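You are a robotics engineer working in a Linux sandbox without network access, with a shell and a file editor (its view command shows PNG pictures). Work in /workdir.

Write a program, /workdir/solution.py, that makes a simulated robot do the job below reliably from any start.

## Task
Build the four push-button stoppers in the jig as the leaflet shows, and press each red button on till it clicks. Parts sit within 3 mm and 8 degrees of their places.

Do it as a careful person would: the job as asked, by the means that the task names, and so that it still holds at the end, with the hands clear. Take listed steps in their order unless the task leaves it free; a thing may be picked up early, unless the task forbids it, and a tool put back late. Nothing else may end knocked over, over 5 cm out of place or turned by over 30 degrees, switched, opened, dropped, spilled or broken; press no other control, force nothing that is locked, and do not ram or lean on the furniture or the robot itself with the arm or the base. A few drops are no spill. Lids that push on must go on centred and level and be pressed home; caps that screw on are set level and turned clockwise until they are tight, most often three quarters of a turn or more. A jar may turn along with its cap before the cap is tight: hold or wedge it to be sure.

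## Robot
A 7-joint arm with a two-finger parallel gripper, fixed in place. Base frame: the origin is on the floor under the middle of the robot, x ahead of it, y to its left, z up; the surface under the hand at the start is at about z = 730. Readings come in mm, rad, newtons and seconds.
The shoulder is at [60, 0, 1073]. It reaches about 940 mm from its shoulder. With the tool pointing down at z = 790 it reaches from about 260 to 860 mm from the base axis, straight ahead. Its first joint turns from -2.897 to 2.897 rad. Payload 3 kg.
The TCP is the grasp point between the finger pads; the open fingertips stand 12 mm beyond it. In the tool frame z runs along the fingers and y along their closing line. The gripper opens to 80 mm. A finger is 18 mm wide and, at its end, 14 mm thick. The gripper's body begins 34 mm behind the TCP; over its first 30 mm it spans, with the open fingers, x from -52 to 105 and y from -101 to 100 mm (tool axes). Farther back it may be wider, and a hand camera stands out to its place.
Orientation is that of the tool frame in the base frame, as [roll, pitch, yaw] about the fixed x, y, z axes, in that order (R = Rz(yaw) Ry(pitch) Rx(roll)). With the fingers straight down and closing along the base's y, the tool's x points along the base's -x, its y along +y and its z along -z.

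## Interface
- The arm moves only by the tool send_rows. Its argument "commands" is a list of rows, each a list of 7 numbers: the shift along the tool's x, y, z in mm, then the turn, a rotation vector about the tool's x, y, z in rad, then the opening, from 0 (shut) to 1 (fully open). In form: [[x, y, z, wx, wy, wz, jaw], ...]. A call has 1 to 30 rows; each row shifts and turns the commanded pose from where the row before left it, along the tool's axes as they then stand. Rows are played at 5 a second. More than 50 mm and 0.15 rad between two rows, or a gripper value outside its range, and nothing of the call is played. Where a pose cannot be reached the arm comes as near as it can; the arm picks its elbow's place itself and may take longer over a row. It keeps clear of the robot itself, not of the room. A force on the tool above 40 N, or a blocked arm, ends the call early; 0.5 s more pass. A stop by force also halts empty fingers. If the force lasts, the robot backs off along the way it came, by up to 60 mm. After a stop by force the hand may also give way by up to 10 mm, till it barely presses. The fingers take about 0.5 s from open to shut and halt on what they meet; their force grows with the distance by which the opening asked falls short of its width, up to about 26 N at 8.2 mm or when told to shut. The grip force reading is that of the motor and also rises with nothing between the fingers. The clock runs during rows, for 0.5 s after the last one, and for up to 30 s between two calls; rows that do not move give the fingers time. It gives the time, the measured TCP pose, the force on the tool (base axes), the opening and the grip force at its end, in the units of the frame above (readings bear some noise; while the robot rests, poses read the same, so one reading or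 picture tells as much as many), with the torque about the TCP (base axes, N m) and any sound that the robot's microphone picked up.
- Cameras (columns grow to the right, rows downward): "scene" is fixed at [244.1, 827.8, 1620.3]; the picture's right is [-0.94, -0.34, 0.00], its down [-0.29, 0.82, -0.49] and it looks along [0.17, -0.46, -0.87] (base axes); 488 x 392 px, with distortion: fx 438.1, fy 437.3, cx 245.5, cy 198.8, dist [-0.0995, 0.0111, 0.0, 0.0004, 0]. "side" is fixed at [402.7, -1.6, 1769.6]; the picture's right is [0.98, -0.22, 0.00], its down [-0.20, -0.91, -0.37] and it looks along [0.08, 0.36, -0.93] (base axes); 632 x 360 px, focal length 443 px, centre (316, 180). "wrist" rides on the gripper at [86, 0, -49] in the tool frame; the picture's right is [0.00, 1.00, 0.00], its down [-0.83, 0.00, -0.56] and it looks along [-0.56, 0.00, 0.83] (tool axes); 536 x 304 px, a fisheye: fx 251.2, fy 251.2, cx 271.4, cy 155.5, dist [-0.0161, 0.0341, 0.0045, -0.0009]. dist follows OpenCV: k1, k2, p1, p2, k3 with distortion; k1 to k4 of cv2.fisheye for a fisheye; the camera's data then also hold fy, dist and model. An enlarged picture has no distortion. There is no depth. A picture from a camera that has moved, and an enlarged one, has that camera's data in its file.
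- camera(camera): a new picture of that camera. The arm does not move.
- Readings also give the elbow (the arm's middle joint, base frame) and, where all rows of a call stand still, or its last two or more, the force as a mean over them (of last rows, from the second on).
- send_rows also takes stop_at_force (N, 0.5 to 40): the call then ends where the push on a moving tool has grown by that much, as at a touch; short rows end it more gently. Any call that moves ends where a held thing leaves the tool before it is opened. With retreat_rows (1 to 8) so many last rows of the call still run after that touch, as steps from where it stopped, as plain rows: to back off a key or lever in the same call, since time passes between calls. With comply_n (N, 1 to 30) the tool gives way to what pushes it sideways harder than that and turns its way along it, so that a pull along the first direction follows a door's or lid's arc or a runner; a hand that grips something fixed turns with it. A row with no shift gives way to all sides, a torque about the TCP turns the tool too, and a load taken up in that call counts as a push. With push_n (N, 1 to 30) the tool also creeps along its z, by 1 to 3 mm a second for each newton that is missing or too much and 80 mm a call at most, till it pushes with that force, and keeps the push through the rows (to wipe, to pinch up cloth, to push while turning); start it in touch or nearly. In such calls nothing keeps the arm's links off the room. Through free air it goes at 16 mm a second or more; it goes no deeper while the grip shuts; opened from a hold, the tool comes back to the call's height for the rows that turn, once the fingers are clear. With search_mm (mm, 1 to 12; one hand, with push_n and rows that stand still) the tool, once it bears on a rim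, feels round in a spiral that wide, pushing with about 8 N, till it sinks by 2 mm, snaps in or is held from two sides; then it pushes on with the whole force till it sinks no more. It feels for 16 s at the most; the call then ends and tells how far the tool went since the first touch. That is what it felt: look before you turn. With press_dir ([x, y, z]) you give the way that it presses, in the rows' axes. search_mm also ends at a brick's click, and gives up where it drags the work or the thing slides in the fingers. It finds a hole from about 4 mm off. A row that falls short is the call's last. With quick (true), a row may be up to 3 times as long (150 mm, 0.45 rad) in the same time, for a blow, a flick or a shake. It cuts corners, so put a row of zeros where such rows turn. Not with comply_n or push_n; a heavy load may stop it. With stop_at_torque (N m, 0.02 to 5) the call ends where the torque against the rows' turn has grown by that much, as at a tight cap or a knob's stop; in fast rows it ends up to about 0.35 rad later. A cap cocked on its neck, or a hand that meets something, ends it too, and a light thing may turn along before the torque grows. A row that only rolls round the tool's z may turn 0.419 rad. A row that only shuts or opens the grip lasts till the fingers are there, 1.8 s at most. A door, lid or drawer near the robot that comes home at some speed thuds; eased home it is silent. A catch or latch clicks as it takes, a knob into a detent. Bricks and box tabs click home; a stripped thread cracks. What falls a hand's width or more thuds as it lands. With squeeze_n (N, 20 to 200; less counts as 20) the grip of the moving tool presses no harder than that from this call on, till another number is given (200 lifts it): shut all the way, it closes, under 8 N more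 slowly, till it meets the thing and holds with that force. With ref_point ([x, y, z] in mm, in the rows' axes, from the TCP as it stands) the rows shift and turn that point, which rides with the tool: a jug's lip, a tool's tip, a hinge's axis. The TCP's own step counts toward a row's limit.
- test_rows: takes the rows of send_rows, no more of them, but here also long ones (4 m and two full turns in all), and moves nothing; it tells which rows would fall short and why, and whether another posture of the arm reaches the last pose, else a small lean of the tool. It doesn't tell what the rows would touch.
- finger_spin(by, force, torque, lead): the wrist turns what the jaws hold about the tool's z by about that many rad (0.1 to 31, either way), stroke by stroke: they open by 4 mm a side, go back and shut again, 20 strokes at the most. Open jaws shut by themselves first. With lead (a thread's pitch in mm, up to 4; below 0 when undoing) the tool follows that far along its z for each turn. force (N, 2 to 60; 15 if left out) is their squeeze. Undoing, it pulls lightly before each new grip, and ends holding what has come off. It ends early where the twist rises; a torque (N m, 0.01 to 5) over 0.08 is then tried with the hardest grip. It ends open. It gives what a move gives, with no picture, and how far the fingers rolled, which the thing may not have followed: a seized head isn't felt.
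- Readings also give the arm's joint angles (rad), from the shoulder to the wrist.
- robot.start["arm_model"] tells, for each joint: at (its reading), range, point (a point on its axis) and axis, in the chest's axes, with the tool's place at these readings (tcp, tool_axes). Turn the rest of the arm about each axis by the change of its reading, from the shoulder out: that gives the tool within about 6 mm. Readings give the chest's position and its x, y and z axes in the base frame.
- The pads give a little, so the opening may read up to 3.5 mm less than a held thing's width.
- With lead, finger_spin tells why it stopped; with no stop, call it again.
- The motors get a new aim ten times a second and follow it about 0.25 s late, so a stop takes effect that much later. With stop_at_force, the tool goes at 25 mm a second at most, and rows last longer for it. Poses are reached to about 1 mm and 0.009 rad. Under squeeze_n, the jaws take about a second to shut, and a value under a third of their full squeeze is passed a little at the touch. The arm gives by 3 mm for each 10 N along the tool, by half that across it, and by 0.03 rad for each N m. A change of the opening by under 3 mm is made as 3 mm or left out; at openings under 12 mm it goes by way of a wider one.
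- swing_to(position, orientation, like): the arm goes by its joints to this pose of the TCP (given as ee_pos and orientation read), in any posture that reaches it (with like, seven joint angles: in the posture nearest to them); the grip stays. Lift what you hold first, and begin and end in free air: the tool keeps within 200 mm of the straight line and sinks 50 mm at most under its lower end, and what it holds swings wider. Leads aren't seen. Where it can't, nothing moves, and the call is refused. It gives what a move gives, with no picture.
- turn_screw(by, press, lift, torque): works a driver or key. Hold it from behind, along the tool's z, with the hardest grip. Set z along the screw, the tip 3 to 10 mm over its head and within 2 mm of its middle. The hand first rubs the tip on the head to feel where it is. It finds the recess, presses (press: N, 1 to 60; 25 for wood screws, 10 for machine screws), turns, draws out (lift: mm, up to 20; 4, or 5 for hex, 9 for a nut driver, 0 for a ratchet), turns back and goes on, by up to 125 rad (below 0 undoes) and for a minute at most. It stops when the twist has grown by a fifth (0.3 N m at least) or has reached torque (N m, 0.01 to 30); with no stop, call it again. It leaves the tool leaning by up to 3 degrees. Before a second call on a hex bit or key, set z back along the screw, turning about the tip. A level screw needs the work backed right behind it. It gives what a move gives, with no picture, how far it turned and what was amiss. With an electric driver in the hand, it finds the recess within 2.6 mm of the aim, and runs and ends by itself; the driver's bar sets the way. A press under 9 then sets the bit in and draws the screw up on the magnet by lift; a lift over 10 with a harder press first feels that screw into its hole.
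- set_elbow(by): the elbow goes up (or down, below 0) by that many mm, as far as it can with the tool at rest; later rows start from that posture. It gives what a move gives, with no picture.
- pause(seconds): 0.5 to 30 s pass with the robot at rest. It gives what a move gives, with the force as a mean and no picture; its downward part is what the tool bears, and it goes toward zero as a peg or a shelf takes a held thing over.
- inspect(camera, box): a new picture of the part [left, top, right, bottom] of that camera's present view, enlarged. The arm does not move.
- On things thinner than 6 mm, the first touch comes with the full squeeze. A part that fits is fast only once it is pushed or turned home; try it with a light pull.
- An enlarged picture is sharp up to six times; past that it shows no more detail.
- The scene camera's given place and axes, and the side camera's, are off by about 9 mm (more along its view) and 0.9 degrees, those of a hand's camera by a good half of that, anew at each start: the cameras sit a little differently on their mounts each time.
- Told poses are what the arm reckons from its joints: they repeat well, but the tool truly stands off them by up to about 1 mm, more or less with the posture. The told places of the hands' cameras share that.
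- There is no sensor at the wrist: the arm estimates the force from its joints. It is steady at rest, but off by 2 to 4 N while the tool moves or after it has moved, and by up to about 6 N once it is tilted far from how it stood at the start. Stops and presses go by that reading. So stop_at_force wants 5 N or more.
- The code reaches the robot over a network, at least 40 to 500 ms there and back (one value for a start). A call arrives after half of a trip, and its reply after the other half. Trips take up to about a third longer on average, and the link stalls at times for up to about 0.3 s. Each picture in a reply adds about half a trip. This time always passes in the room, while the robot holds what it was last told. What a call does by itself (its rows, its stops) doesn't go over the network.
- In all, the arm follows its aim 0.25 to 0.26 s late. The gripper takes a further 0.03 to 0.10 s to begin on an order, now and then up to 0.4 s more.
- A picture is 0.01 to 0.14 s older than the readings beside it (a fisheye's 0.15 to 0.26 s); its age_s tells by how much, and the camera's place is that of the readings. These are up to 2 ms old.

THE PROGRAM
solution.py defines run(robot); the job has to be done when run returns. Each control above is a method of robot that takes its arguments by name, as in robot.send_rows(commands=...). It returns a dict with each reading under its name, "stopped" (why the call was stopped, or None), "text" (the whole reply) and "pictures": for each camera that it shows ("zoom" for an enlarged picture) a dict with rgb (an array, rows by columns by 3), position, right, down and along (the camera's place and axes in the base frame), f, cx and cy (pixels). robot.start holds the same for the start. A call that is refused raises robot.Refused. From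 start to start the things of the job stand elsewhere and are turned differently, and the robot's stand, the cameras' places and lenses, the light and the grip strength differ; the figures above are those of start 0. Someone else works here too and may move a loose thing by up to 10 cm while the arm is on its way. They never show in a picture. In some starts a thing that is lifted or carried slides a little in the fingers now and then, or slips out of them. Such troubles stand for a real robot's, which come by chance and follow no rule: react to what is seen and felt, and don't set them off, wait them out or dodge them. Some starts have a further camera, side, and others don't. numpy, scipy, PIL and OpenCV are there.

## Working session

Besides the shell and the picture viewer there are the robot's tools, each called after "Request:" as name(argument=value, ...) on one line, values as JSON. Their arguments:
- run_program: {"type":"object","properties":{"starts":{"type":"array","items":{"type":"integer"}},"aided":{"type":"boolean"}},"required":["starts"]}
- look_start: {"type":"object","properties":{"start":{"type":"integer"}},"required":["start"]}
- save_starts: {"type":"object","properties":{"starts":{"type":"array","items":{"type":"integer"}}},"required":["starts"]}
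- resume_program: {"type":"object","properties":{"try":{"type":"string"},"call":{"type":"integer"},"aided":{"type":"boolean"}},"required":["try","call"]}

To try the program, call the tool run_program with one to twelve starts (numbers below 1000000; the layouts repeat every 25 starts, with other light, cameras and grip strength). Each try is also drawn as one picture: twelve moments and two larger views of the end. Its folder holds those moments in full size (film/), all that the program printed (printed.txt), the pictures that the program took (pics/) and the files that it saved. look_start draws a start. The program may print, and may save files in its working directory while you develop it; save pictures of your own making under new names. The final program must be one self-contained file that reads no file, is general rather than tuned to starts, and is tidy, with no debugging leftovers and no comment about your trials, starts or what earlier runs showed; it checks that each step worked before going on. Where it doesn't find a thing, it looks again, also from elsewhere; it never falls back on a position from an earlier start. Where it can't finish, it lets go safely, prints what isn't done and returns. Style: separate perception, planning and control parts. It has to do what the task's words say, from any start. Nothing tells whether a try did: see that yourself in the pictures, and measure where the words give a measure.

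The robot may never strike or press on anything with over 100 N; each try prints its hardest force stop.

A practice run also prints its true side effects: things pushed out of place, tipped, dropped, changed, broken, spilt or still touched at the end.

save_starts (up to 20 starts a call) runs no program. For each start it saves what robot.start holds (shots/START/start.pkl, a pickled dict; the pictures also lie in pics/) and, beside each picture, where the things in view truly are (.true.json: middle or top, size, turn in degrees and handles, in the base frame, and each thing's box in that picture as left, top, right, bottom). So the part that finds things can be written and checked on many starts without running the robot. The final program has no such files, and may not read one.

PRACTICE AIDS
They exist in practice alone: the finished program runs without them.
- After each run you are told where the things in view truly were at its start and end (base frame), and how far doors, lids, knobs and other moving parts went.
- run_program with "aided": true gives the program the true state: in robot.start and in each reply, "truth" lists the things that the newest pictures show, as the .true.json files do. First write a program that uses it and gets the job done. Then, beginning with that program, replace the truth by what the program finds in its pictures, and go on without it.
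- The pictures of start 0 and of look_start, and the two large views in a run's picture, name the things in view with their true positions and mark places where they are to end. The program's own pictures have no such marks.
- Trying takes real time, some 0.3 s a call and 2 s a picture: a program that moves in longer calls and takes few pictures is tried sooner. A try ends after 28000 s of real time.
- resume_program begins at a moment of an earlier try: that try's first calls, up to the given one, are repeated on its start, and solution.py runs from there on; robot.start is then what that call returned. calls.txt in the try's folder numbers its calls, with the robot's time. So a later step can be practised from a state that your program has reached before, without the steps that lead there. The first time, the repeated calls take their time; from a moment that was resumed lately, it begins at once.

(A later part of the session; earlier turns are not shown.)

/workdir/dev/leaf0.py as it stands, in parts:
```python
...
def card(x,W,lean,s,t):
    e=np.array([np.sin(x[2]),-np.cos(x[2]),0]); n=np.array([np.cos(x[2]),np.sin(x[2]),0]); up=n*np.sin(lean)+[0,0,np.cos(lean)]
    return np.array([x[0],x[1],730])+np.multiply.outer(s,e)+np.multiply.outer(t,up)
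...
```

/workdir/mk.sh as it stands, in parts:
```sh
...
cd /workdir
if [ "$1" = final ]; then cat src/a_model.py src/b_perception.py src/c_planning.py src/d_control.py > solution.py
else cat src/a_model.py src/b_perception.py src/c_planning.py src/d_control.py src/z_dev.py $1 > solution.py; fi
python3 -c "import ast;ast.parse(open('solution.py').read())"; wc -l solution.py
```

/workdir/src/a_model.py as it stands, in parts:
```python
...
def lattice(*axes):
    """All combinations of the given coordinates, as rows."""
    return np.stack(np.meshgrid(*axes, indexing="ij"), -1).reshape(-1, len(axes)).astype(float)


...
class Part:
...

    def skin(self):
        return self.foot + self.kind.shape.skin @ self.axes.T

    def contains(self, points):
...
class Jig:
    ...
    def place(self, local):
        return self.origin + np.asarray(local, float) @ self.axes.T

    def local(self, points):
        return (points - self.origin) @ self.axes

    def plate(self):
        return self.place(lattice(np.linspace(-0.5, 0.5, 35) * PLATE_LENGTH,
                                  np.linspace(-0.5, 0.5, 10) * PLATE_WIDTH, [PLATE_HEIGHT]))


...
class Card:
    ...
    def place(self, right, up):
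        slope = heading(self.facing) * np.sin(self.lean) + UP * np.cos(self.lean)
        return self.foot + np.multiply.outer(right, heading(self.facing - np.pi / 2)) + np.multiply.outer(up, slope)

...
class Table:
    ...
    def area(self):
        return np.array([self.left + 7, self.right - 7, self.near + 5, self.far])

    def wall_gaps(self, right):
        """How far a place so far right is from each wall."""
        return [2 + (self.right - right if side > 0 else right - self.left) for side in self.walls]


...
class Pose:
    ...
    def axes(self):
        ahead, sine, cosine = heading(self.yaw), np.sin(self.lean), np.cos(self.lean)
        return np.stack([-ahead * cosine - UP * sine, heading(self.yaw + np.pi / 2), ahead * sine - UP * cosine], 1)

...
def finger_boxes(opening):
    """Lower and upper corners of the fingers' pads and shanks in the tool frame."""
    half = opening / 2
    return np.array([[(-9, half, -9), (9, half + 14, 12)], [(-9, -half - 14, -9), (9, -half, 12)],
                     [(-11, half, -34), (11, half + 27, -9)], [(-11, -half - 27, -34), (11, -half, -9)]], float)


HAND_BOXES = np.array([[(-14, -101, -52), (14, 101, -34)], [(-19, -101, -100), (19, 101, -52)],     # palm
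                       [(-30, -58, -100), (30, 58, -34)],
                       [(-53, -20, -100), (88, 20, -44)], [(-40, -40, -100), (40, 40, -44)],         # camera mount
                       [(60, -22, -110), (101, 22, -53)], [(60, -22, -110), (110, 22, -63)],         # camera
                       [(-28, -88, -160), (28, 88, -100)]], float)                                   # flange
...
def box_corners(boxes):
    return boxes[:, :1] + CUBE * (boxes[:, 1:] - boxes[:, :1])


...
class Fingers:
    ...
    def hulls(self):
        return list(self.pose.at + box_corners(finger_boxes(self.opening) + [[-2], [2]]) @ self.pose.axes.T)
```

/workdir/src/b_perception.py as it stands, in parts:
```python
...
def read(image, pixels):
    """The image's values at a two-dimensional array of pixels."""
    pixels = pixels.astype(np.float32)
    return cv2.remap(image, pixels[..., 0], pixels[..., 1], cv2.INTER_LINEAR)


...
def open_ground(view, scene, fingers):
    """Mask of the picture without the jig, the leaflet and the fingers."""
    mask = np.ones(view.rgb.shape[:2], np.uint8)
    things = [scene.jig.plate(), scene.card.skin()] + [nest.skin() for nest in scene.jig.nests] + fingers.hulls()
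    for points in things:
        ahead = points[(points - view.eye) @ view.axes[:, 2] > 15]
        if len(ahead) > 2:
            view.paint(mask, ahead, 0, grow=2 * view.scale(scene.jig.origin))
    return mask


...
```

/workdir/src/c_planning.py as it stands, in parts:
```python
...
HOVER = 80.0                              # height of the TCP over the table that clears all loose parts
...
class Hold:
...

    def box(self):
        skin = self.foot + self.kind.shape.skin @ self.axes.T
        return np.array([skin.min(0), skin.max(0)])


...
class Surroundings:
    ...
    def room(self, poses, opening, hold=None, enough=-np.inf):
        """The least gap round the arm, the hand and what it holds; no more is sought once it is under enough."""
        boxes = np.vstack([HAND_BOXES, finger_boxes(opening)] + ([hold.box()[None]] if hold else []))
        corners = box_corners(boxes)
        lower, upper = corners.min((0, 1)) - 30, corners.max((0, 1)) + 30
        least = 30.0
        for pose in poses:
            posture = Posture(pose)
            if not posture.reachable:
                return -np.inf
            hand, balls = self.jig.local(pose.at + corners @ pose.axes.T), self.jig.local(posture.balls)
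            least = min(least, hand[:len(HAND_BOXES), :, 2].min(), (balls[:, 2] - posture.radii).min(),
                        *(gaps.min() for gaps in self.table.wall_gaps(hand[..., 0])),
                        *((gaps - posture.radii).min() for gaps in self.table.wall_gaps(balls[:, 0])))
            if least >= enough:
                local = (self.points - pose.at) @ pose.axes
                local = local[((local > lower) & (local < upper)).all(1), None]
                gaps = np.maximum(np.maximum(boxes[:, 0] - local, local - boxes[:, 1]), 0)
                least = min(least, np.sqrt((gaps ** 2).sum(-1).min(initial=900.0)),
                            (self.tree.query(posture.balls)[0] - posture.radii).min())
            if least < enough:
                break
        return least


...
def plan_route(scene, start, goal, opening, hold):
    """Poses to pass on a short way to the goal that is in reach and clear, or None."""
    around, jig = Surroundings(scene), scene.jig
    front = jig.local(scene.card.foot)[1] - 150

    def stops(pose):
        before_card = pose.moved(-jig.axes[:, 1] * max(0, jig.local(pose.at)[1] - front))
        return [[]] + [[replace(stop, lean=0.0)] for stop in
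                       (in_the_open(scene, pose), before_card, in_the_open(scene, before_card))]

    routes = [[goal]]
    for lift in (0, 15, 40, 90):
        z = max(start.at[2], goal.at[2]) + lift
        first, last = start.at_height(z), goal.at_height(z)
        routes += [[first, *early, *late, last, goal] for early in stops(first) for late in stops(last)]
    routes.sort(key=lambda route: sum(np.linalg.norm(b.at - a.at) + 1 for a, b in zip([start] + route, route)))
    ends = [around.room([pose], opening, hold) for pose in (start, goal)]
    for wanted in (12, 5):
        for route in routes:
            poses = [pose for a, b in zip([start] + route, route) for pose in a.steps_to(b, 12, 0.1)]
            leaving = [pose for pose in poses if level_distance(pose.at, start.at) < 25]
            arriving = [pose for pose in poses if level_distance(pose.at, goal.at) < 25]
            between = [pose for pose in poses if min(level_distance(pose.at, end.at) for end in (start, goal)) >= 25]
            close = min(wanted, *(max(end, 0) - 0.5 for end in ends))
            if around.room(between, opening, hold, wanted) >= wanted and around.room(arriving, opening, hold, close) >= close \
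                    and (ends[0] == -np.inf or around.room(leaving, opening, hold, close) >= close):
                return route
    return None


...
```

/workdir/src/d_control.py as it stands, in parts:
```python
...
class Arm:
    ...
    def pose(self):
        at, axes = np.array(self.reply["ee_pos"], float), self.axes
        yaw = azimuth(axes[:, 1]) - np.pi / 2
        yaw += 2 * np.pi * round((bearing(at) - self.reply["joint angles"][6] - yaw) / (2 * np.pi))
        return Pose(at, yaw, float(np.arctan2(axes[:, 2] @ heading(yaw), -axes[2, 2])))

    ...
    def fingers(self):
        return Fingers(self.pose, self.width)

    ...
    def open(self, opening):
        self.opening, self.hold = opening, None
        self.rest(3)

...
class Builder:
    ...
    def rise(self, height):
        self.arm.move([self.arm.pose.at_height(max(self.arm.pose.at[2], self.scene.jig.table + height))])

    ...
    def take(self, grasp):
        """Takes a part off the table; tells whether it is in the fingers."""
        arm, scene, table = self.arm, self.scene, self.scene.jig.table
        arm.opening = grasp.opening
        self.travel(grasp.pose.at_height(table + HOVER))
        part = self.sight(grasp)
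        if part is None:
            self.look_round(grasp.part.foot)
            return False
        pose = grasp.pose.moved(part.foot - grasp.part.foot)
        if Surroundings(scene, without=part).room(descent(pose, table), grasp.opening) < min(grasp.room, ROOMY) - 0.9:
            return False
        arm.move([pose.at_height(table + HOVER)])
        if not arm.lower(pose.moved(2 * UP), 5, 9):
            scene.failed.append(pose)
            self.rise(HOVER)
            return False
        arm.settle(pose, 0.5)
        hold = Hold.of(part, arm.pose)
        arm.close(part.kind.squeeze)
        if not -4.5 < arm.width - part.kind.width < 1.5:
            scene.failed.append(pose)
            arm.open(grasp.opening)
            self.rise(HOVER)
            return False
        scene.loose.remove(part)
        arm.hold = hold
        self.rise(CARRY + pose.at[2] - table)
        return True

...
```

```bash
cd /workdir; sed -n '/> take/,$p' runs/014_start4/log.txt | cut -c1-230 | head -40; echo; sed -n '/> take/,$p' runs/014_start10/log.txt | cut -c1-230 | head -40; grep -h "CAL\|< measure_table" runs/014*/log.txt | cut -c1-200; grep "< look_over" runs/014_start6/log.txt | grep -o "<spring[^>]*>" | tr '\n' ' '
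```

```text
 > take [<G <black body [881.4, 329.5, 730.1] ax s0.80> <P [875.8, 327.2, 763.7] y202 l-35> o68 r21.4>]
  > travel [<P [875.8, 327.2, 810.1] y202 l-35>]
   #40 t59.4 n23  [875.6, 326.7, 811.3] F [2.8, 0.2, -0.5] w 67.9 0.1
  > sight [<G <black body [881.4, 329.5, 730.1] ax s0.80> <P [875.8, 327.2, 763.7] y202 l-35> o68 r21.4>]
   > look_over [[245.70, 369.70, 94.89, 218.89]]
    #41 inspect
   < look_over [View, [<black body [932.3, 294.1, 730.1] ax s0.76>]]
   fit <black body [876.7, 326.7, 730.1] ax s0.21> moved [-4.69, -2.81, 0.0]  
  > look_round [[881.4, 329.48, 730.13]]
   > travel [<P [710.0, 199.7, 960.1] y45 l-10>]
    #42 t65.3 n23  [710.5, 200.0, 959.6] F [1.6, 0.8, -2.9] w 80.0 0.0
   > look_over [[172.70, 442.70, 21.89, 291.89]]
    #43 inspect
   < look_over [View, [<black body [931.5, 295.6, 730.1] ax s0.79>, <cream body [756.6, 259.4, 730.1] ax s0.77>, <button [865.7, 243.3, 730.1] ax s0.86>]]
 < take False
 > take [<G <button [865.8, 243.0, 730.1] ax s0.86> <P [860.2, 241.9, 747.6] y192 l-15> o52 r18.1>]
  > travel [<P [860.2, 241.9, 810.1] y192 l-15>]
   #44 t71.0 n21  [860.2, 241.9, 809.4] F [1.0, 1.7, -2.2] w 51.9 0.0
  > sight [<G <button [865.8, 243.0, 730.1] ax s0.86> <P [860.2, 241.9, 747.6] y192 l-15> o52 r18.1>]
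   > look_over [[295.61, 419.61, 22.58, 146.58]]
    #45 inspect
   < look_over [View, [<button [865.2, 242.4, 730.1] ax s0.85>]]
   fit <button [865.2, 242.4, 730.1] ax s0.85> moved [-0.52, -0.64, 0.0]  
  < sight <button [865.2, 242.4, 730.1] ax s0.85>
  #46 t72.6 n2  [859.1, 242.0, 810.4] F [1.1, 1.7, -1.7] w 51.9 0.2
  #47 t76.1 n14 {'stop_at_force': 9} [859.8, 240.0, 749.6] F [1.5, 0.2, -1.2] w 51.9 0.0
  #48 t77.2 n2  [859.5, 240.9, 747.8] F [1.8, -1.4, -1.2] w 51.9 0.0
  #49 t79.3 n6 {'squeeze_n': 200} [859.5, 241.0, 747.8] F [1.8, -1.4, -1.2] w 32.8 40.1
  #50 camera
  #51 t81.2 n5  [859.7, 241.3, 815.4] F [2.0, 1.8, -1.2] w 32.8 39.6
 < take True
 > check_hold []
  #52 inspect
  fit <button [865.3, 242.9, 797.7] ax s0.68> moved [-0.15, 0.13, 0.0]  
 < check_hold True
 > put_down []
  > travel [<P [722.3, 97.7, 815.8] y183 l-15>]
   #53 t84.6 n11  [722.0, 97.6, 816.3] F [1.6, -0.4, -2.2] w 32.8 40.8
  #54 t86.1 n4  [722.3, 98.2, 767.8] F [0.9, 1.5, -2.1] w 32.8 39.4
  #55 t89.2 n12 {'stop_at_force': 6} [722.1, 98.0, 747.5] F [1.8, 1.6, -1.0] w 32.8 39.8

 > take [<G <black body [909.0, 201.2, 731.0] ax s0.82> <P [903.3, 202.9, 764.6] y-17 l35> o68 r12.0>]
  > travel [<P [903.3, 202.9, 811.0] y-17 l35>]
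   #43 t58.1 n22  [903.5, 203.5, 811.7] F [-1.0, -1.3, -1.5] w 68.1 0.1
  > sight [<G <black body [909.0, 201.2, 731.0] ax s0.82> <P [903.3, 202.9, 764.6] y-17 l35> o68 r12.0>]
   > look_over [[356.76, 480.76, 72.16, 196.16]]
    #44 inspect
   < look_over [View, [<black body [908.6, 199.3, 731.0] ax s0.56>]]
   fit <black body [908.7, 199.3, 731.0] ax s0.56> moved [-0.31, -1.94, 0.0]  TRUE[-0.7, -0.3, -1.0] [50.0, 50.0, 38.0]
  < sight <black body [908.7, 199.3, 731.0] ax s0.56>
  #45 t59.9 n2  [902.8, 201.3, 811.1] F [-1.0, -0.9, -1.1] w 68.1 0.0
  #46 t62.5 n10 {'stop_at_force': 9} [903.3, 200.8, 766.6] F [-1.0, -0.8, -2.6] w 68.1 0.1
  #47 t63.5 n2  [903.6, 201.1, 764.4] F [-0.8, -0.7, -2.4] w 68.1 0.1
  #48 t64.5 n2  [902.6, 201.3, 764.7] F [-0.7, -0.5, -2.9] w 68.1 0.0
  #49 t66.5 n6 {'squeeze_n': 200} [902.6, 201.2, 764.5] F [-0.6, -0.4, -3.0] w 49.2 24.1
  #50 camera
  #51 t68.3 n5  [902.4, 201.3, 832.4] F [-0.9, 0.1, -3.2] w 49.2 24.2
 < take True
 > check_hold []
  #52 inspect
  fit <black body [908.3, 199.1, 798.7] ax s0.59> moved [-0.09, -0.22, 0.0]  TRUE[-0.4, -0.0, -0.7] [50.0, 50.0, 38.0]
  fit <black body [908.6, 199.0, 798.8] ax s0.59> moved [0.16, -0.32, 0.11]  TRUE[-0.6, 0.0, -0.8] [50.0, 50.0, 38.0]
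  fit <black body [902.0, 198.5, 795.6] ax s0.45> moved [-6.47, -0.74, -0.08]  TRUE[6.2, 0.4, 2.4] [50.0, 50.0, 38.0]
  fit <black body [914.1, 201.0, 793.2] ax s0.42> moved [5.68, 1.7, 0.48]  TRUE[-5.6, -2.1, 4.8] [50.0, 50.0, 38.0]
  fit <black body [909.9, 202.8, 788.3] ax s0.34> moved [1.42, 3.54, -0.36]  TRUE[-2.1, -3.7, 9.7] [50.0, 50.0, 38.0]
 < check_hold True
 > put_down []
  > travel [<P [781.9, 218.0, 832.7] y-37 l35>]
   #53 t70.7 n7  [781.5, 218.0, 832.7] F [-0.3, -1.3, -3.4] w 49.2 24.3
  #54 t72.1 n4  [781.8, 218.0, 784.8] F [0.1, -1.3, -2.8] w 49.2 24.2
  #55 t75.1 n12 {'stop_at_force': 6} [781.9, 217.6, 764.6] F [0.4, -1.1, -2.8] w 49.2 23.7
  #56 t76.3 n3  [781.9, 217.6, 764.6] F [0.7, -1.4, -2.6] w 64.4 0.0
  #57 t77.5 n3  [782.7, 217.7, 811.4] F [0.7, -1.3, -3.5] w 64.4 0.0
 > withdraw []
  #58 t78.9 n4  [782.7, 217.2, 901.2] F [-0.1, 0.3, -3.6] w 64.4 0.1
 real 128 cpu 14
   CAL [4.18, -5.83, 3.35] [-0.68, -0.4, -0.51] [517.26, 400.93, 731.0] 45.22 0.25
  < measure_table Table(left=np.float64(-464.0), right=np.float64(464.0), near=np.float64(-253.0), far=330.0, walls=[1])
   CAL [2.14, -6.7, 1.75] [0.59, -0.17, -0.2] [552.64, 435.37, 730.13] 45.13 0.25
  < measure_table Table(left=np.float64(-465.0), right=np.float64(464.0), near=np.float64(-245.0), far=330.0, walls=[1])
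   CAL [1.17, -1.05, -0.55] [-0.11, -0.36, -0.74] [515.69, 329.07, 729.81] 44.98 0.25
  < measure_table Table(left=np.float64(-465.0), right=np.float64(464.0), near=np.float64(-253.0), far=330.0, walls=[1])
<spring [198.2, 288.9, 729.8] ax s0.51> <spring [423.3, 274.6, 729.8] ax s0.80> <spring [300.8, 185.3, 729.8] ax s0.57> <spring [385.1, 100.6, 729.8] ax s0.50> <spring [552.3, -5.1, 729.8] ax s0.73> <spring [424.0, 274.7, 729.8] ax s0.71> <spring [696.8, 207.3, 729.8] ax s0.67> <spring [403.5, 83.3, 729.8] ax s0.56> <spring [672.2, 314.8, 729.8] ax s0.76> <spring [696.9, 207.2, 729.8] ax s0.68> <spring [551.5, -5.0, 729.8] ax s0.79> <spring [697.7, 208.1, 729.8] ax s0.58> <spring [599.0, -112.6, 729.8] ax s0.54> <spring [697.3, 208.0, 729.8] ax s0.69> 
```

View /workdir/runs/014_start4/film.png

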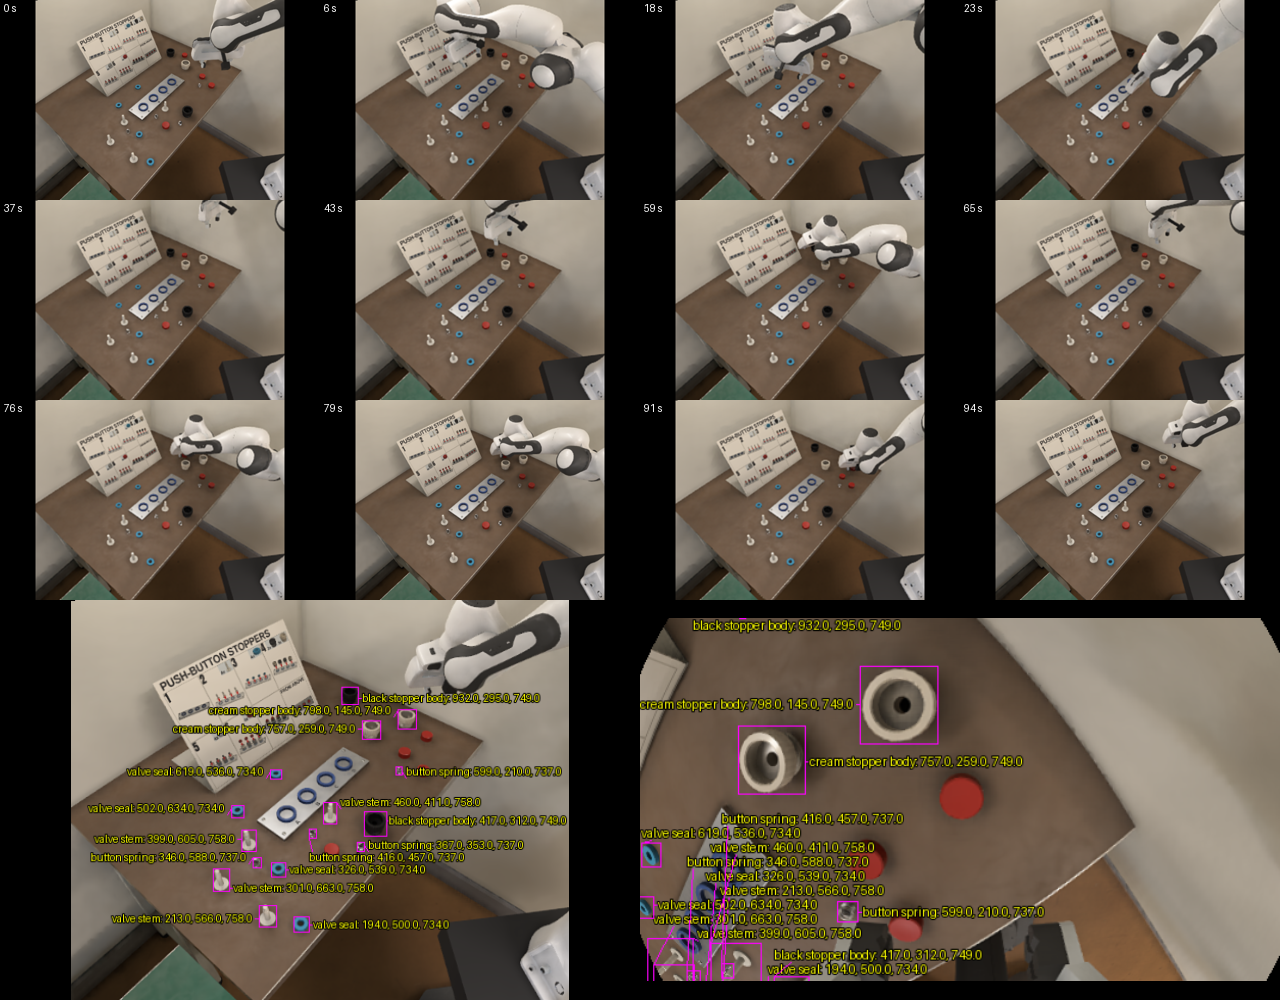

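```bash
cd /workdir; python3 - <<'E'
def sub(f,a,b):
    s=open(f).read(); assert s.count(a)==1,(f,a); open(f,'w').write(s.replace(a,b))
D='src/d_control.py'; A='src/a_model.py'; B='src/b_perception.py'; C='src/c_planning.py'; Z='src/z_dev.py'
sub(C,'''    def box(self):
        skin = self.foot + self.kind.shape.skin @ self.axes.T
        return np.array([skin.min(0), skin.max(0)])
''','''    def skin(self):
        return self.foot + self.kind.shape.skin @ self.axes.T
''')
sub(C,'''        boxes = np.vstack([HAND_BOXES, finger_boxes(opening)] + ([hold.box()[None]] if hold else []))
        corners = box_corners(boxes)
        lower, upper = corners.min((0, 1)) - 30, corners.max((0, 1)) + 30
''','''        boxes = np.vstack([HAND_BOXES, finger_boxes(opening)])
        corners = box_corners(boxes).reshape(-1, 3)
        held = hold.skin() if hold else corners[-1:]
        lower, upper = corners.min(0) - 30, corners.max(0) + 30
''')
sub(C,'''            hand, balls = self.jig.local(pose.at + corners @ pose.axes.T), self.jig.local(posture.balls)
            least = min(least, hand[:len(HAND_BOXES), :, 2].min(), (balls[:, 2] - posture.radii).min(),
                        *(gaps.min() for gaps in self.table.wall_gaps(hand[..., 0])),
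''','''            hand, balls = self.jig.local(pose.at + np.vstack([corners, held]) @ pose.axes.T), self.jig.local(posture.balls)
            least = min(least, hand[:8 * len(HAND_BOXES), 2].min(), (balls[:, 2] - posture.radii).min(),
                        *(gaps.min() for gaps in self.table.wall_gaps(hand[:, 0])),
''')
sub(C,'''                            (self.tree.query(posture.balls)[0] - posture.radii).min())
''','''                            (self.tree.query(posture.balls)[0] - posture.radii).min(),
                            self.tree.query(pose.at + held @ pose.axes.T, distance_upper_bound=30)[0].min())
''')
sub(C,"close = min(wanted, *(max(end, 0) - 0.5 for end in ends))","close = min(wanted, *(max(end, -5) - 0.5 for end in ends))")
sub(A,"[self.left + 7, self.right - 7, self.near + 5, self.far]","[self.left + 8, self.right - 8, self.near + 12, self.far]")
sub(B,'''    """Mask of the picture without the jig, the leaflet and the fingers."""
    mask = np.ones(view.rgb.shape[:2], np.uint8)
    things = [scene.jig.plate(), scene.card.skin()] + [nest.skin() for nest in scene.jig.nests] + fingers.hulls()
''','''    """Mask of the picture without the jig, the leaflet, the table's bright front edge and the fingers."""
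    mask, table = np.ones(view.rgb.shape[:2], np.uint8), scene.table
    edge = scene.jig.place(lattice(np.linspace(table.left, table.right, 40), [table.near - 25, table.near + 4], [0]))
    things = [scene.jig.plate(), scene.card.skin(), edge] + [nest.skin() for nest in scene.jig.nests] + fingers.hulls()
''')
sub(D,'''            scene.failed.append(pose)
            arm.open(grasp.opening)
            self.rise(HOVER)
            return False
        scene.loose.remove(part)
''','''            scene.failed.append(pose)
            if arm.width < 3:
                scene.loose.remove(part)
            arm.open(grasp.opening)
            self.rise(HOVER)
            return False
        scene.loose.remove(part)
''')
E
python3 dev/t_plan.py | cut -c1-150; ./mk.sh
```

```text
0 seal [-254.  169.] 755 y55 l-15 off0 o18 room10.2 0.1s route 4 1.3s put (array([-296.,   11.]), 55) 0.0s route 1
3 button [297. 106.] 834 y165 l-15 off0 o18 room20.5 0.0s route 1 0.0s put (array([244.,  51.]), 165) 0.0s route 1
3 spring [307. 160.] 883 y175 l-45 off5 o18 room2.6 0.3s route 1 0.0s put (array([241.,  48.]), 175) 0.0s route 1
1 seal [-153.  238.] 761 y90 l-45 off3 o18 room5.2 0.8s route 4 0.2s put (array([-379.,   89.]), 90) 0.0s route 1
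10 black body [419. 134.] 873 y-30 l35 off6 o18 room12.0 0.2s route 1 0.0s put (array([318.,  50.]), -53) 0.0s route 1
4 button [358.  86.] 842 y175 l-15 off6 o18 room17.7 0.0s route 1 0.0s put (array([ 340., -113.]), 175) 0.0s route 1
4 black body [308. 158.] 886 y165 l-45 off6 o18 room13.7 0.3s route 1 0.0s put (array([ 339., -133.]), 165) 0.0s route 1
4 spring [-253.  -38.] 655 y-15 l0 off0 o18 room4.7 0.1s route 1 0.0s 
6 black body [436.  99.] 837 y-50 l25 off6 o18 room6.2 0.2s route 1 0.1s put (array([358.,  51.]), -51) 0.0s route 1
6 button [425. -84.] 696 y-45 l15 off6 o18 room6.0 0.1s route 1 0.0s put (array([378., -49.]), -46) 0.0s route 1
6 black body [332. 150.] 821 y135 l-15 off0 o18 room30.0 0.0s route 1 0.0s put (array([304.,  91.]), 135) 0.0s route 1
8 button [347. 174.] 808 y115 l-15 off0 o18 room24.4 0.0s route 3 0.1s put (array([304.,  91.]), 115) 0.0s route 1
1439 solution.py
```

Request:
run_program(starts=[0,1,2,4,6,10], aided=true)

```text
start 0: the program ran to its end; ended at 706 s after 434 calls; force stops 0; side effects: none; picture: runs/015_start0/film.png
truly, at the start (base frame, mm): valve stem middle [357.0, 590.0, 758.0], turned -42.0 degrees; valve seal middle [430.0, 669.0, 734.0], turned -120.0 degrees; cream stopper body middle [813.0, 130.0, 749.0], turned -165.0 degrees; button spring middle [258.0, 310.0, 737.0], turned -58.0 degrees; valve stem middle [296.0, 657.0, 758.0], turned 26.0 degrees; valve seal middle [459.0, 531.0, 734.0], turned -71.0 degrees; black stopper body middle [721.0, 66.0, 749.0], turned 72.0 degrees; button spring middle [664.0, 178.0, 737.0], turned -172.0 degrees; valve stem middle [444.0, 290.0, 758.0], turned 174.0 degrees; valve seal middle [198.0, 479.0, 734.0], turned 156.0 degrees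; black stopper body middle [632.0, 339.0, 749.0], turned 25.0 degrees; button spring middle [351.0, 342.0, 737.0], turned -41.0 degrees; valve stem middle [282.0, 424.0, 758.0], turned 54.0 degrees; valve seal middle [138.0, 543.0, 734.0], turned -73.0 degrees; cream stopper body middle [546.0, 62.0, 749.0], turned 38.0 degrees; button spring middle [464.0, 105.0, 737.0], turned 72.0 degrees
truly, at the end (base frame, mm): valve stem middle [508.0, 338.0, 768.0], turned -46.0 degrees; valve seal middle [561.0, 285.0, 749.0], turned -120.0 degrees; cream stopper body middle [561.0, 284.0, 772.0], turned -96.0 degrees; button spring middle [455.0, 391.0, 782.0], turned -55.0 degrees; valve stem middle [562.0, 285.0, 768.0], turned 26.0 degrees; valve seal middle [401.0, 443.0, 749.0], turned -63.0 degrees; black stopper body middle [508.0, 338.0, 772.0], turned 126.0 degrees; button spring middle [509.0, 338.0, 782.0], turned -169.0 degrees; valve stem middle [455.0, 391.0, 768.0], turned 179.0 degrees; valve seal middle [455.0, 392.0, 749.0], turned 154.0 degrees; black stopper body middle [455.0, 391.0, 772.0], turned 24.0 degrees; valve stem middle [401.0, 443.0, 768.0], turned 50.0 degrees; valve seal middle [509.0, 339.0, 749.0], turned -77.0 degrees; cream stopper body middle [401.0, 443.0, 772.0], turned 41.0 degrees; button spring middle [561.0, 285.0, 782.0], turned 67.0 degrees; push button middle [401.0, 443.0, 798.0], turned 140.0 degrees
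All four stoppers are built and their buttons clicked.

start 1: the program ran to its end; ended at 788 s after 442 calls; force stops 0; side effects: none; picture: runs/015_start1/film.png
truly, at the start (base frame, mm): valve stem middle [37.0, 462.0, 758.0], turned 79.0 degrees; valve seal middle [241.0, 621.0, 734.0], turned 9.0 degrees; cream stopper body middle [652.0, 44.0, 749.0], turned -7.0 degrees; button spring middle [96.0, 503.0, 737.0], turned 116.0 degrees; valve stem middle [238.0, 520.0, 758.0], turned -56.0 degrees; valve seal middle [310.0, 563.0, 734.0], turned 166.0 degrees; black stopper body middle [443.0, 30.0, 749.0], turned 60.0 degrees; button spring middle [350.0, 596.0, 737.0], turned -48.0 degrees; valve stem middle [182.0, 318.0, 758.0], turned -116.0 degrees; valve seal middle [470.0, 640.0, 734.0], turned 144.0 degrees; black stopper body middle [716.0, 144.0, 749.0], turned 76.0 degrees; button spring middle [376.0, 295.0, 737.0], turned 58.0 degrees; valve stem middle [288.0, 341.0, 758.0], turned -158.0 degrees; valve seal middle [181.0, 591.0, 734.0], turned -118.0 degrees; cream stopper body middle [568.0, 124.0, 749.0], turned 47.0 degrees; button spring middle [287.0, 207.0, 737.0], turned -108.0 degrees
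truly, at the end (base frame, mm): valve stem middle [490.0, 285.0, 768.0], turned 77.0 degrees; valve seal middle [384.0, 390.0, 749.0], turned 5.0 degrees; cream stopper body middle [490.0, 285.0, 772.0], turned 69.0 degrees; button spring middle [437.0, 338.0, 782.0], turned 119.0 degrees; valve stem middle [384.0, 391.0, 768.0], turned -58.0 degrees; valve seal middle [330.0, 444.0, 749.0], turned 171.0 degrees; black stopper body middle [384.0, 390.0, 772.0], turned 55.0 degrees; button spring middle [330.0, 444.0, 782.0], turned -52.0 degrees; valve stem middle [437.0, 338.0, 768.0], turned -116.0 degrees; valve seal middle [490.0, 285.0, 749.0], turned 149.0 degrees; black stopper body middle [437.0, 339.0, 772.0], turned 124.0 degrees; button spring middle [490.0, 285.0, 782.0], turned 55.0 degrees; valve stem middle [330.0, 444.0, 768.0], turned -154.0 degrees; valve seal middle [437.0, 338.0, 749.0], turned -115.0 degrees; cream stopper body middle [330.0, 444.0, 772.0], turned 43.0 degrees; button spring middle [384.0, 391.0, 782.0], turned -111.0 degrees
All four stoppers are built and their buttons clicked.

start 2: the program ran to its end; ended at 631 s after 408 calls; force stops 0; side effects: none; picture: runs/015_start2/film.png
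truly, at the start (base frame, mm): valve stem middle [311.0, 598.0, 758.0], turned 56.0 degrees; valve seal middle [302.0, 293.0, 734.0], turned -135.0 degrees; cream stopper body middle [679.0, 275.0, 749.0], turned -128.0 degrees; button spring middle [377.0, 587.0, 737.0], turned -92.0 degrees; valve stem middle [184.0, 466.0, 758.0], turned -135.0 degrees; valve seal middle [232.0, 351.0, 734.0], turned -95.0 degrees; black stopper body middle [460.0, 131.0, 749.0], turned -30.0 degrees; button spring middle [489.0, 222.0, 737.0], turned -130.0 degrees; valve stem middle [128.0, 446.0, 758.0], turned -69.0 degrees; valve seal middle [509.0, 449.0, 734.0], turned 101.0 degrees; black stopper body middle [378.0, 347.0, 749.0], turned 133.0 degrees; button spring middle [615.0, 356.0, 737.0], turned -123.0 degrees; valve stem middle [169.0, 590.0, 758.0], turned 106.0 degrees; valve seal middle [301.0, 399.0, 734.0], turned -27.0 degrees; cream stopper body middle [594.0, -23.0, 749.0], turned 43.0 degrees; push button middle [713.0, 217.0, 739.0], turned 31.0 degrees
truly, at the end (base frame, mm): valve stem middle [402.0, 443.0, 768.0], turned 58.0 degrees; valve seal middle [508.0, 338.0, 749.0], turned -137.0 degrees; cream stopper body middle [402.0, 443.0, 772.0], turned -142.0 degrees; valve stem middle [455.0, 390.0, 768.0], turned -129.0 degrees; valve seal middle [561.0, 284.0, 749.0], turned -99.0 degrees; black stopper body middle [508.0, 337.0, 772.0], turned -28.0 degrees; valve stem middle [508.0, 337.0, 768.0], turned -71.0 degrees; valve seal middle [402.0, 443.0, 749.0], turned 125.0 degrees; black stopper body middle [455.0, 390.0, 772.0], turned 135.0 degrees; valve stem middle [562.0, 285.0, 768.0], turned 107.0 degrees; valve seal middle [455.0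, 390.0, 749.0], turned -28.0 degrees; cream stopper body middle [561.0, 285.0, 772.0], turned 45.0 degrees; button spring middle [562.0, 285.0, 782.0], turned 141.0 degrees; push button middle [508.0, 337.0, 798.0], turned 32.0 degrees; push button middle [562.0, 285.0, 798.0], turned -174.0 degrees; push button middle [455.0, 390.0, 798.0], turned 110.0 degrees
All four stoppers are built and their buttons clicked.

start 4: the program ran to its end; ended at 748 s after 441 calls; force stops 0; side effects: none; picture: runs/015_start4/film.png
truly, at the start (base frame, mm): valve stem middle [399.0, 605.0, 758.0], turned 116.0 degrees; valve seal middle [194.0, 500.0, 734.0], turned -45.0 degrees; cream stopper body middle [757.0, 259.0, 749.0], turned 96.0 degrees; button spring middle [599.0, 210.0, 737.0], turned -113.0 degrees; valve stem middle [213.0, 566.0, 758.0], turned 28.0 degrees; valve seal middle [326.0, 539.0, 734.0], turned 134.0 degrees; black stopper body middle [417.0, 312.0, 749.0], turned 18.0 degrees; button spring middle [367.0, 353.0, 737.0], turned 165.0 degrees; valve stem middle [301.0, 663.0, 758.0], turned 151.0 degrees; valve seal middle [502.0, 634.0, 734.0], turned 22.0 degrees; black stopper body middle [882.0, 329.0, 749.0], turned 85.0 degrees; button spring middle [346.0, 588.0, 737.0], turned 41.0 degrees; valve stem middle [460.0, 411.0, 758.0], turned -121.0 degrees; valve seal middle [619.0, 536.0, 734.0], turned -45.0 degrees; cream stopper body middle [798.0, 145.0, 749.0], turned -135.0 degrees; button spring middle [416.0, 457.0, 737.0], turned 28.0 degrees
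truly, at the end (base frame, mm): valve stem middle [526.0, 462.0, 768.0], turned 118.0 degrees; valve seal middle [632.0, 355.0, 749.0], turned -51.0 degrees; cream stopper body middle [473.0, 515.0, 772.0], turned 96.0 degrees; button spring middle [579.0, 409.0, 782.0], turned -114.0 degrees; valve stem middle [633.0, 355.0, 768.0], turned 24.0 degrees; valve seal middle [579.0, 409.0, 749.0], turned 130.0 degrees; black stopper body middle [526.0, 461.0, 772.0], turned 17.0 degrees; button spring middle [526.0, 462.0, 782.0], turned 173.0 degrees; valve stem middle [579.0, 409.0, 768.0], turned 150.0 degrees; valve seal middle [473.0, 515.0, 749.0], turned 27.0 degrees; black stopper body middle [580.0, 409.0, 772.0], turned 82.0 degrees; button spring middle [474.0, 515.0, 782.0], turned 37.0 degrees; valve stem middle [473.0, 515.0, 768.0], turned -119.0 degrees; valve seal middle [526.0, 462.0, 749.0], turned -49.0 degrees; cream stopper body middle [632.0, 356.0, 772.0], turned -76.0 degrees; button spring middle [632.0, 355.0, 782.0], turned 24.0 degrees
All four stoppers are built and their buttons clicked.

start 6: the program ran to its end; ended at 748 s after 463 calls; force stops 0; side effects: none; picture: runs/015_start6/film.png
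truly, at the start (base frame, mm): valve stem middle [191.0, 483.0, 758.0], turned -173.0 degrees; valve seal middle [327.0, 381.0, 734.0], turned 12.0 degrees; cream stopper body middle [552.0, 115.0, 749.0], turned 0.0 degrees; button spring middle [425.0, 275.0, 737.0], turned 115.0 degrees; valve stem middle [299.0, 612.0, 758.0], turned -167.0 degrees; valve seal middle [482.0, 224.0, 734.0], turned 45.0 degrees; black stopper body middle [893.0, 89.0, 749.0], turned -9.0 degrees; button spring middle [554.0, -5.0, 737.0], turned 48.0 degrees; valve stem middle [306.0, 533.0, 758.0], turned 45.0 degrees; valve seal middle [271.0, 414.0, 734.0], turned 42.0 degrees; black stopper body middle [857.0, 199.0, 749.0], turned -73.0 degrees; button spring middle [699.0, 208.0, 737.0], turned -103.0 degrees; valve stem middle [582.0, 401.0, 758.0], turned -12.0 degrees; valve seal middle [349.0, 267.0, 734.0], turned -174.0 degrees; cream stopper body middle [631.0, 355.0, 749.0], turned -144.0 degrees; button spring middle [674.0, 315.0, 737.0], turned -32.0 degrees
truly, at the end (base frame, mm): valve stem middle [597.0, 249.0, 768.0], turned -168.0 degrees; valve seal middle [437.0, 408.0, 749.0], turned 15.0 degrees; cream stopper body middle [597.0, 249.0, 772.0], turned -3.0 degrees; button spring middle [438.0, 408.0, 782.0], turned 119.0 degrees; valve stem middle [543.0, 302.0, 768.0], turned -166.0 degrees; valve seal middle [490.0, 355.0, 749.0], turned 48.0 degrees; black stopper body middle [544.0, 302.0, 772.0], turned -46.0 degrees; button spring middle [597.0, 249.0, 782.0], turned 49.0 degrees; valve stem middle [490.0, 355.0, 768.0], turned 49.0 degrees; valve seal middle [596.0, 248.0, 749.0], turned 36.0 degrees; black stopper body middle [491.0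, 355.0, 772.0], turned -77.0 degrees; button spring middle [543.0, 302.0, 782.0], turned -95.0 degrees; valve stem middle [437.0, 408.0, 768.0], turned -9.0 degrees; valve seal middle [543.0, 302.0, 749.0], turned -176.0 degrees; cream stopper body middle [437.0, 408.0, 772.0], turned -116.0 degrees; button spring middle [491.0, 356.0, 782.0], turned -59.0 degrees
All four stoppers are built and their buttons clicked.

start 10: the program ran to its end; ended at 686 s after 448 calls; force stops 0; side effects: none; picture: runs/015_start10/film.png
truly, at the start (base frame, mm): valve stem middle [260.0, 404.0, 758.0], turned -69.0 degrees; valve seal middle [159.0, 563.0, 734.0], turned -60.0 degrees; cream stopper body middle [671.0, 213.0, 749.0], turned -177.0 degrees; button spring middle [468.0, 218.0, 737.0], turned 136.0 degrees; valve stem middle [520.0, 506.0, 758.0], turned -45.0 degrees; valve seal middle [206.0, 476.0, 734.0], turned -73.0 degrees; black stopper body middle [908.0, 199.0, 749.0], turned 164.0 degrees; button spring middle [220.0, 542.0, 737.0], turned -107.0 degrees; valve stem middle [303.0, 621.0, 758.0], turned -120.0 degrees; valve seal middle [355.0, 389.0, 734.0], turned -140.0 degrees; black stopper body middle [744.0, 397.0, 749.0], turned 43.0 degrees; button spring middle [698.0, 132.0, 737.0], turned -7.0 degrees; valve stem middle [298.0, 534.0, 758.0], turned 145.0 degrees; valve seal middle [503.0, 279.0, 734.0], turned -63.0 degrees; cream stopper body middle [425.0, 378.0, 749.0], turned 49.0 degrees; button spring middle [344.0, 339.0, 737.0], turned 30.0 degrees
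truly, at the end (base frame, mm): valve stem middle [543.0, 374.0, 768.0], turned -72.0 degrees; valve seal middle [596.0, 320.0, 749.0], turned -61.0 degrees; cream stopper body middle [596.0, 319.0, 772.0], turned -176.0 degrees; button spring middle [490.0, 426.0, 782.0], turned 138.0 degrees; valve stem middle [438.0, 479.0, 768.0], turned -41.0 degrees; valve seal middle [543.0, 373.0, 749.0], turned -77.0 degrees; black stopper body middle [543.0, 373.0, 772.0], turned 148.0 degrees; button spring middle [597.0, 320.0, 782.0], turned -100.0 degrees; valve stem middle [596.0, 320.0, 768.0], turned -120.0 degrees; valve seal middle [438.0, 479.0, 749.0], turned -132.0 degrees; black stopper body middle [490.0, 426.0, 772.0], turned 43.0 degrees; button spring middle [544.0, 374.0, 782.0], turned -8.0 degrees; valve stem middle [490.0, 426.0, 768.0], turned 151.0 degrees; valve seal middle [491.0, 427.0, 749.0], turned -62.0 degrees; cream stopper body middle [437.0, 479.0, 772.0], turned 53.0 degrees; button spring middle [438.0, 480.0, 782.0], turned 31.0 degrees
All four stoppers are built and their buttons clicked.
```

```bash
cd /workdir; tail -qn1 runs/015*/log.txt
```

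```text
 real 1046 cpu 45
 real 1154 cpu 43
 real 1023 cpu 45
 real 903 cpu 41
 real 1032 cpu 45
 real 1102 cpu 48
```

View /workdir/runs/015_start1/film.png

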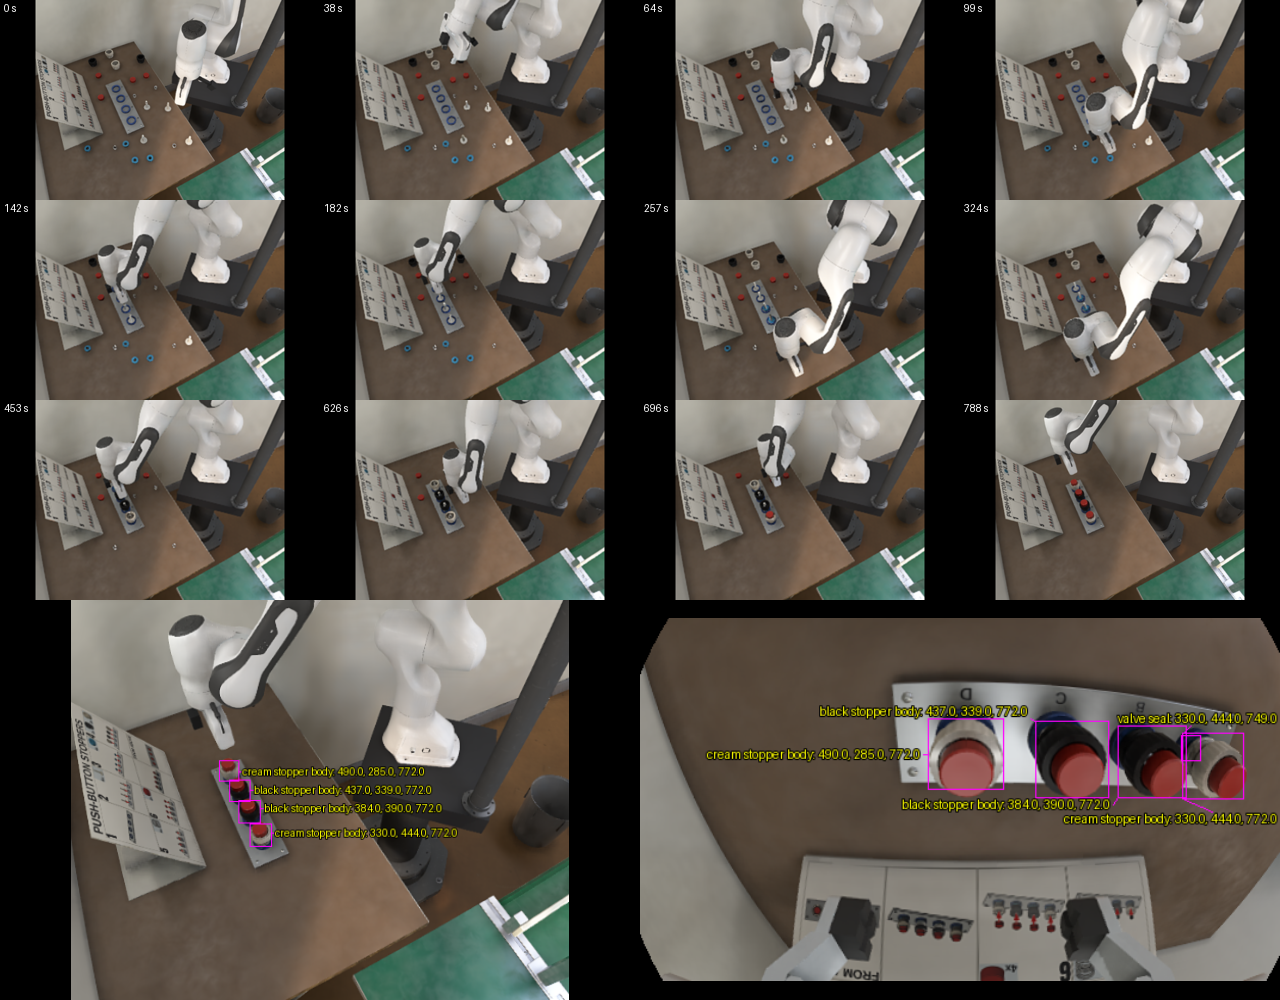

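```bash
cd /workdir; cat > dev/rep.py <<'E'
import sys,re,glob,os
import numpy as np
for d in sorted(glob.glob(f'/workdir/runs/{sys.argv[1]}*')):
    L=open(d+'/log.txt').read().split('\n'); n='0'; ev=[]; cur=''; Fmax=0
    for l in L:
        s=l.strip()
        m=re.match(r'#(\d+)',s)
        if m: n=m[1]
        if s.startswith('> add'): cur=s[7:-1]
        m=re.search(r' F (\[[^\]]*\])',s)
        if m: Fmax=max(Fmax,np.linalg.norm(eval(m[1])))
        if re.match(r'< \w+ False',s) or s.startswith('!') or s.startswith(('> put_down','> look_round','> survey','> set_upright','> clear','> mend','> tip','> seek')): ev.append(f"#{n} {cur}: {s[:70]}")
        elif 'stopped' in s or 'short' in s or ('heard' in s and 'snap' not in s): ev.append(f"#{n} {cur}: "+s[s.find('] F')+2:][:130])
    print(os.path.basename(d),'snaps',sum('snap' in l for l in L),'Fmax',round(Fmax),[l for l in L if 'CAL' in l][-1][-28:],L[-2]); print('   '+'\n   '.join(ev[1:]))
E
python3 dev/rep.py 015
```

```text
015_start0 snaps 4 Fmax 12 , 364.78, 729.95] 45.12 0.25  real 1046 cpu 45
   #174 D, seal: > put_down []
   #409 D, button: > put_down []
   #412 D, button: F [-1.1, 2.8, 0.7] w 33.0 26.1 stopped in row 12: the force on the tool changed by as much as was asked; the commanded pose now li
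015_start1 snaps 4 Fmax 11 , 364.46, 730.32] 45.12 0.25  real 1154 cpu 43
   #181 D, seal: > put_down []
   #183 D, seal: F [-0.4, 0.4, -0.5] w 10.0 0.0 stopped in row 4: the held thing left the tool; the commanded pose is now the measured one
   #183 D, seal: ! put_down Dropped('the seal left the fingers')
   #183 D, seal: ! fetch Dropped('the seal left the fingers')
   #184 D, seal: > look_round [[271.4, 622.3, 767.2]]
   #197 D, seal: F [0.0, 0.8, 0.6] w 29.0 19.7 stopped in row 10: the force on the tool changed by as much as was asked; the commanded pose now lie
   #339 D, spring: > put_down []
015_start10 snaps 4 Fmax 12 , 400.84, 731.55] 45.20 0.25  real 1023 cpu 45
   #240 C, black body: > put_down []
   #342 D, spring: F [-0.9, 0.4, 1.5] w 0.0 0.1 stopped in row 9: the held thing left the tool; the commanded pose is now the measured one
   #342 D, spring: ! travel Dropped('the spring left the fingers')
   #342 D, spring: ! insert Dropped('the spring left the fingers')
   #343 D, spring: > look_round [[364.3, 458.9, 834.7]]
   #426 D, button: > put_down []
   #427 D, button: F [-0.2, -0.1, -1.2] w 0.0 17.8 stopped in row 9: the held thing left the tool; the commanded pose is now the measured one
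   #427 D, button: ! travel Dropped('the button left the fingers')
   #427 D, button: ! put_down Dropped('the button left the fingers')
   #427 D, button: ! fetch Dropped('the button left the fingers')
   #428 D, button: > look_round [[736.5, 308.3, 816.7]]
015_start2 snaps 4 Fmax 11 6, 364.1, 729.91] 44.81 0.25  real 903 cpu 41
   
015_start4 snaps 4 Fmax 13 , 435.27, 730.26] 45.03 0.25  real 1032 cpu 45
   #27 : > survey []
   #63 B, stem: > look_round [[398.86, 605.91, 730.26]]
   #65 B, stem: < take False
   #229 C, black body: > put_down []
   #331 D, spring: > put_down []
   #415 D, button: > put_down []
015_start6 snaps 4 Fmax 12 , 329.18, 730.17] 44.83 0.25  real 1102 cpu 48
   #99 D, stem: > survey []
   #233 B, black body: > put_down []
   #265 C, black body: > put_down []
   #438 D, button: > put_down []
```

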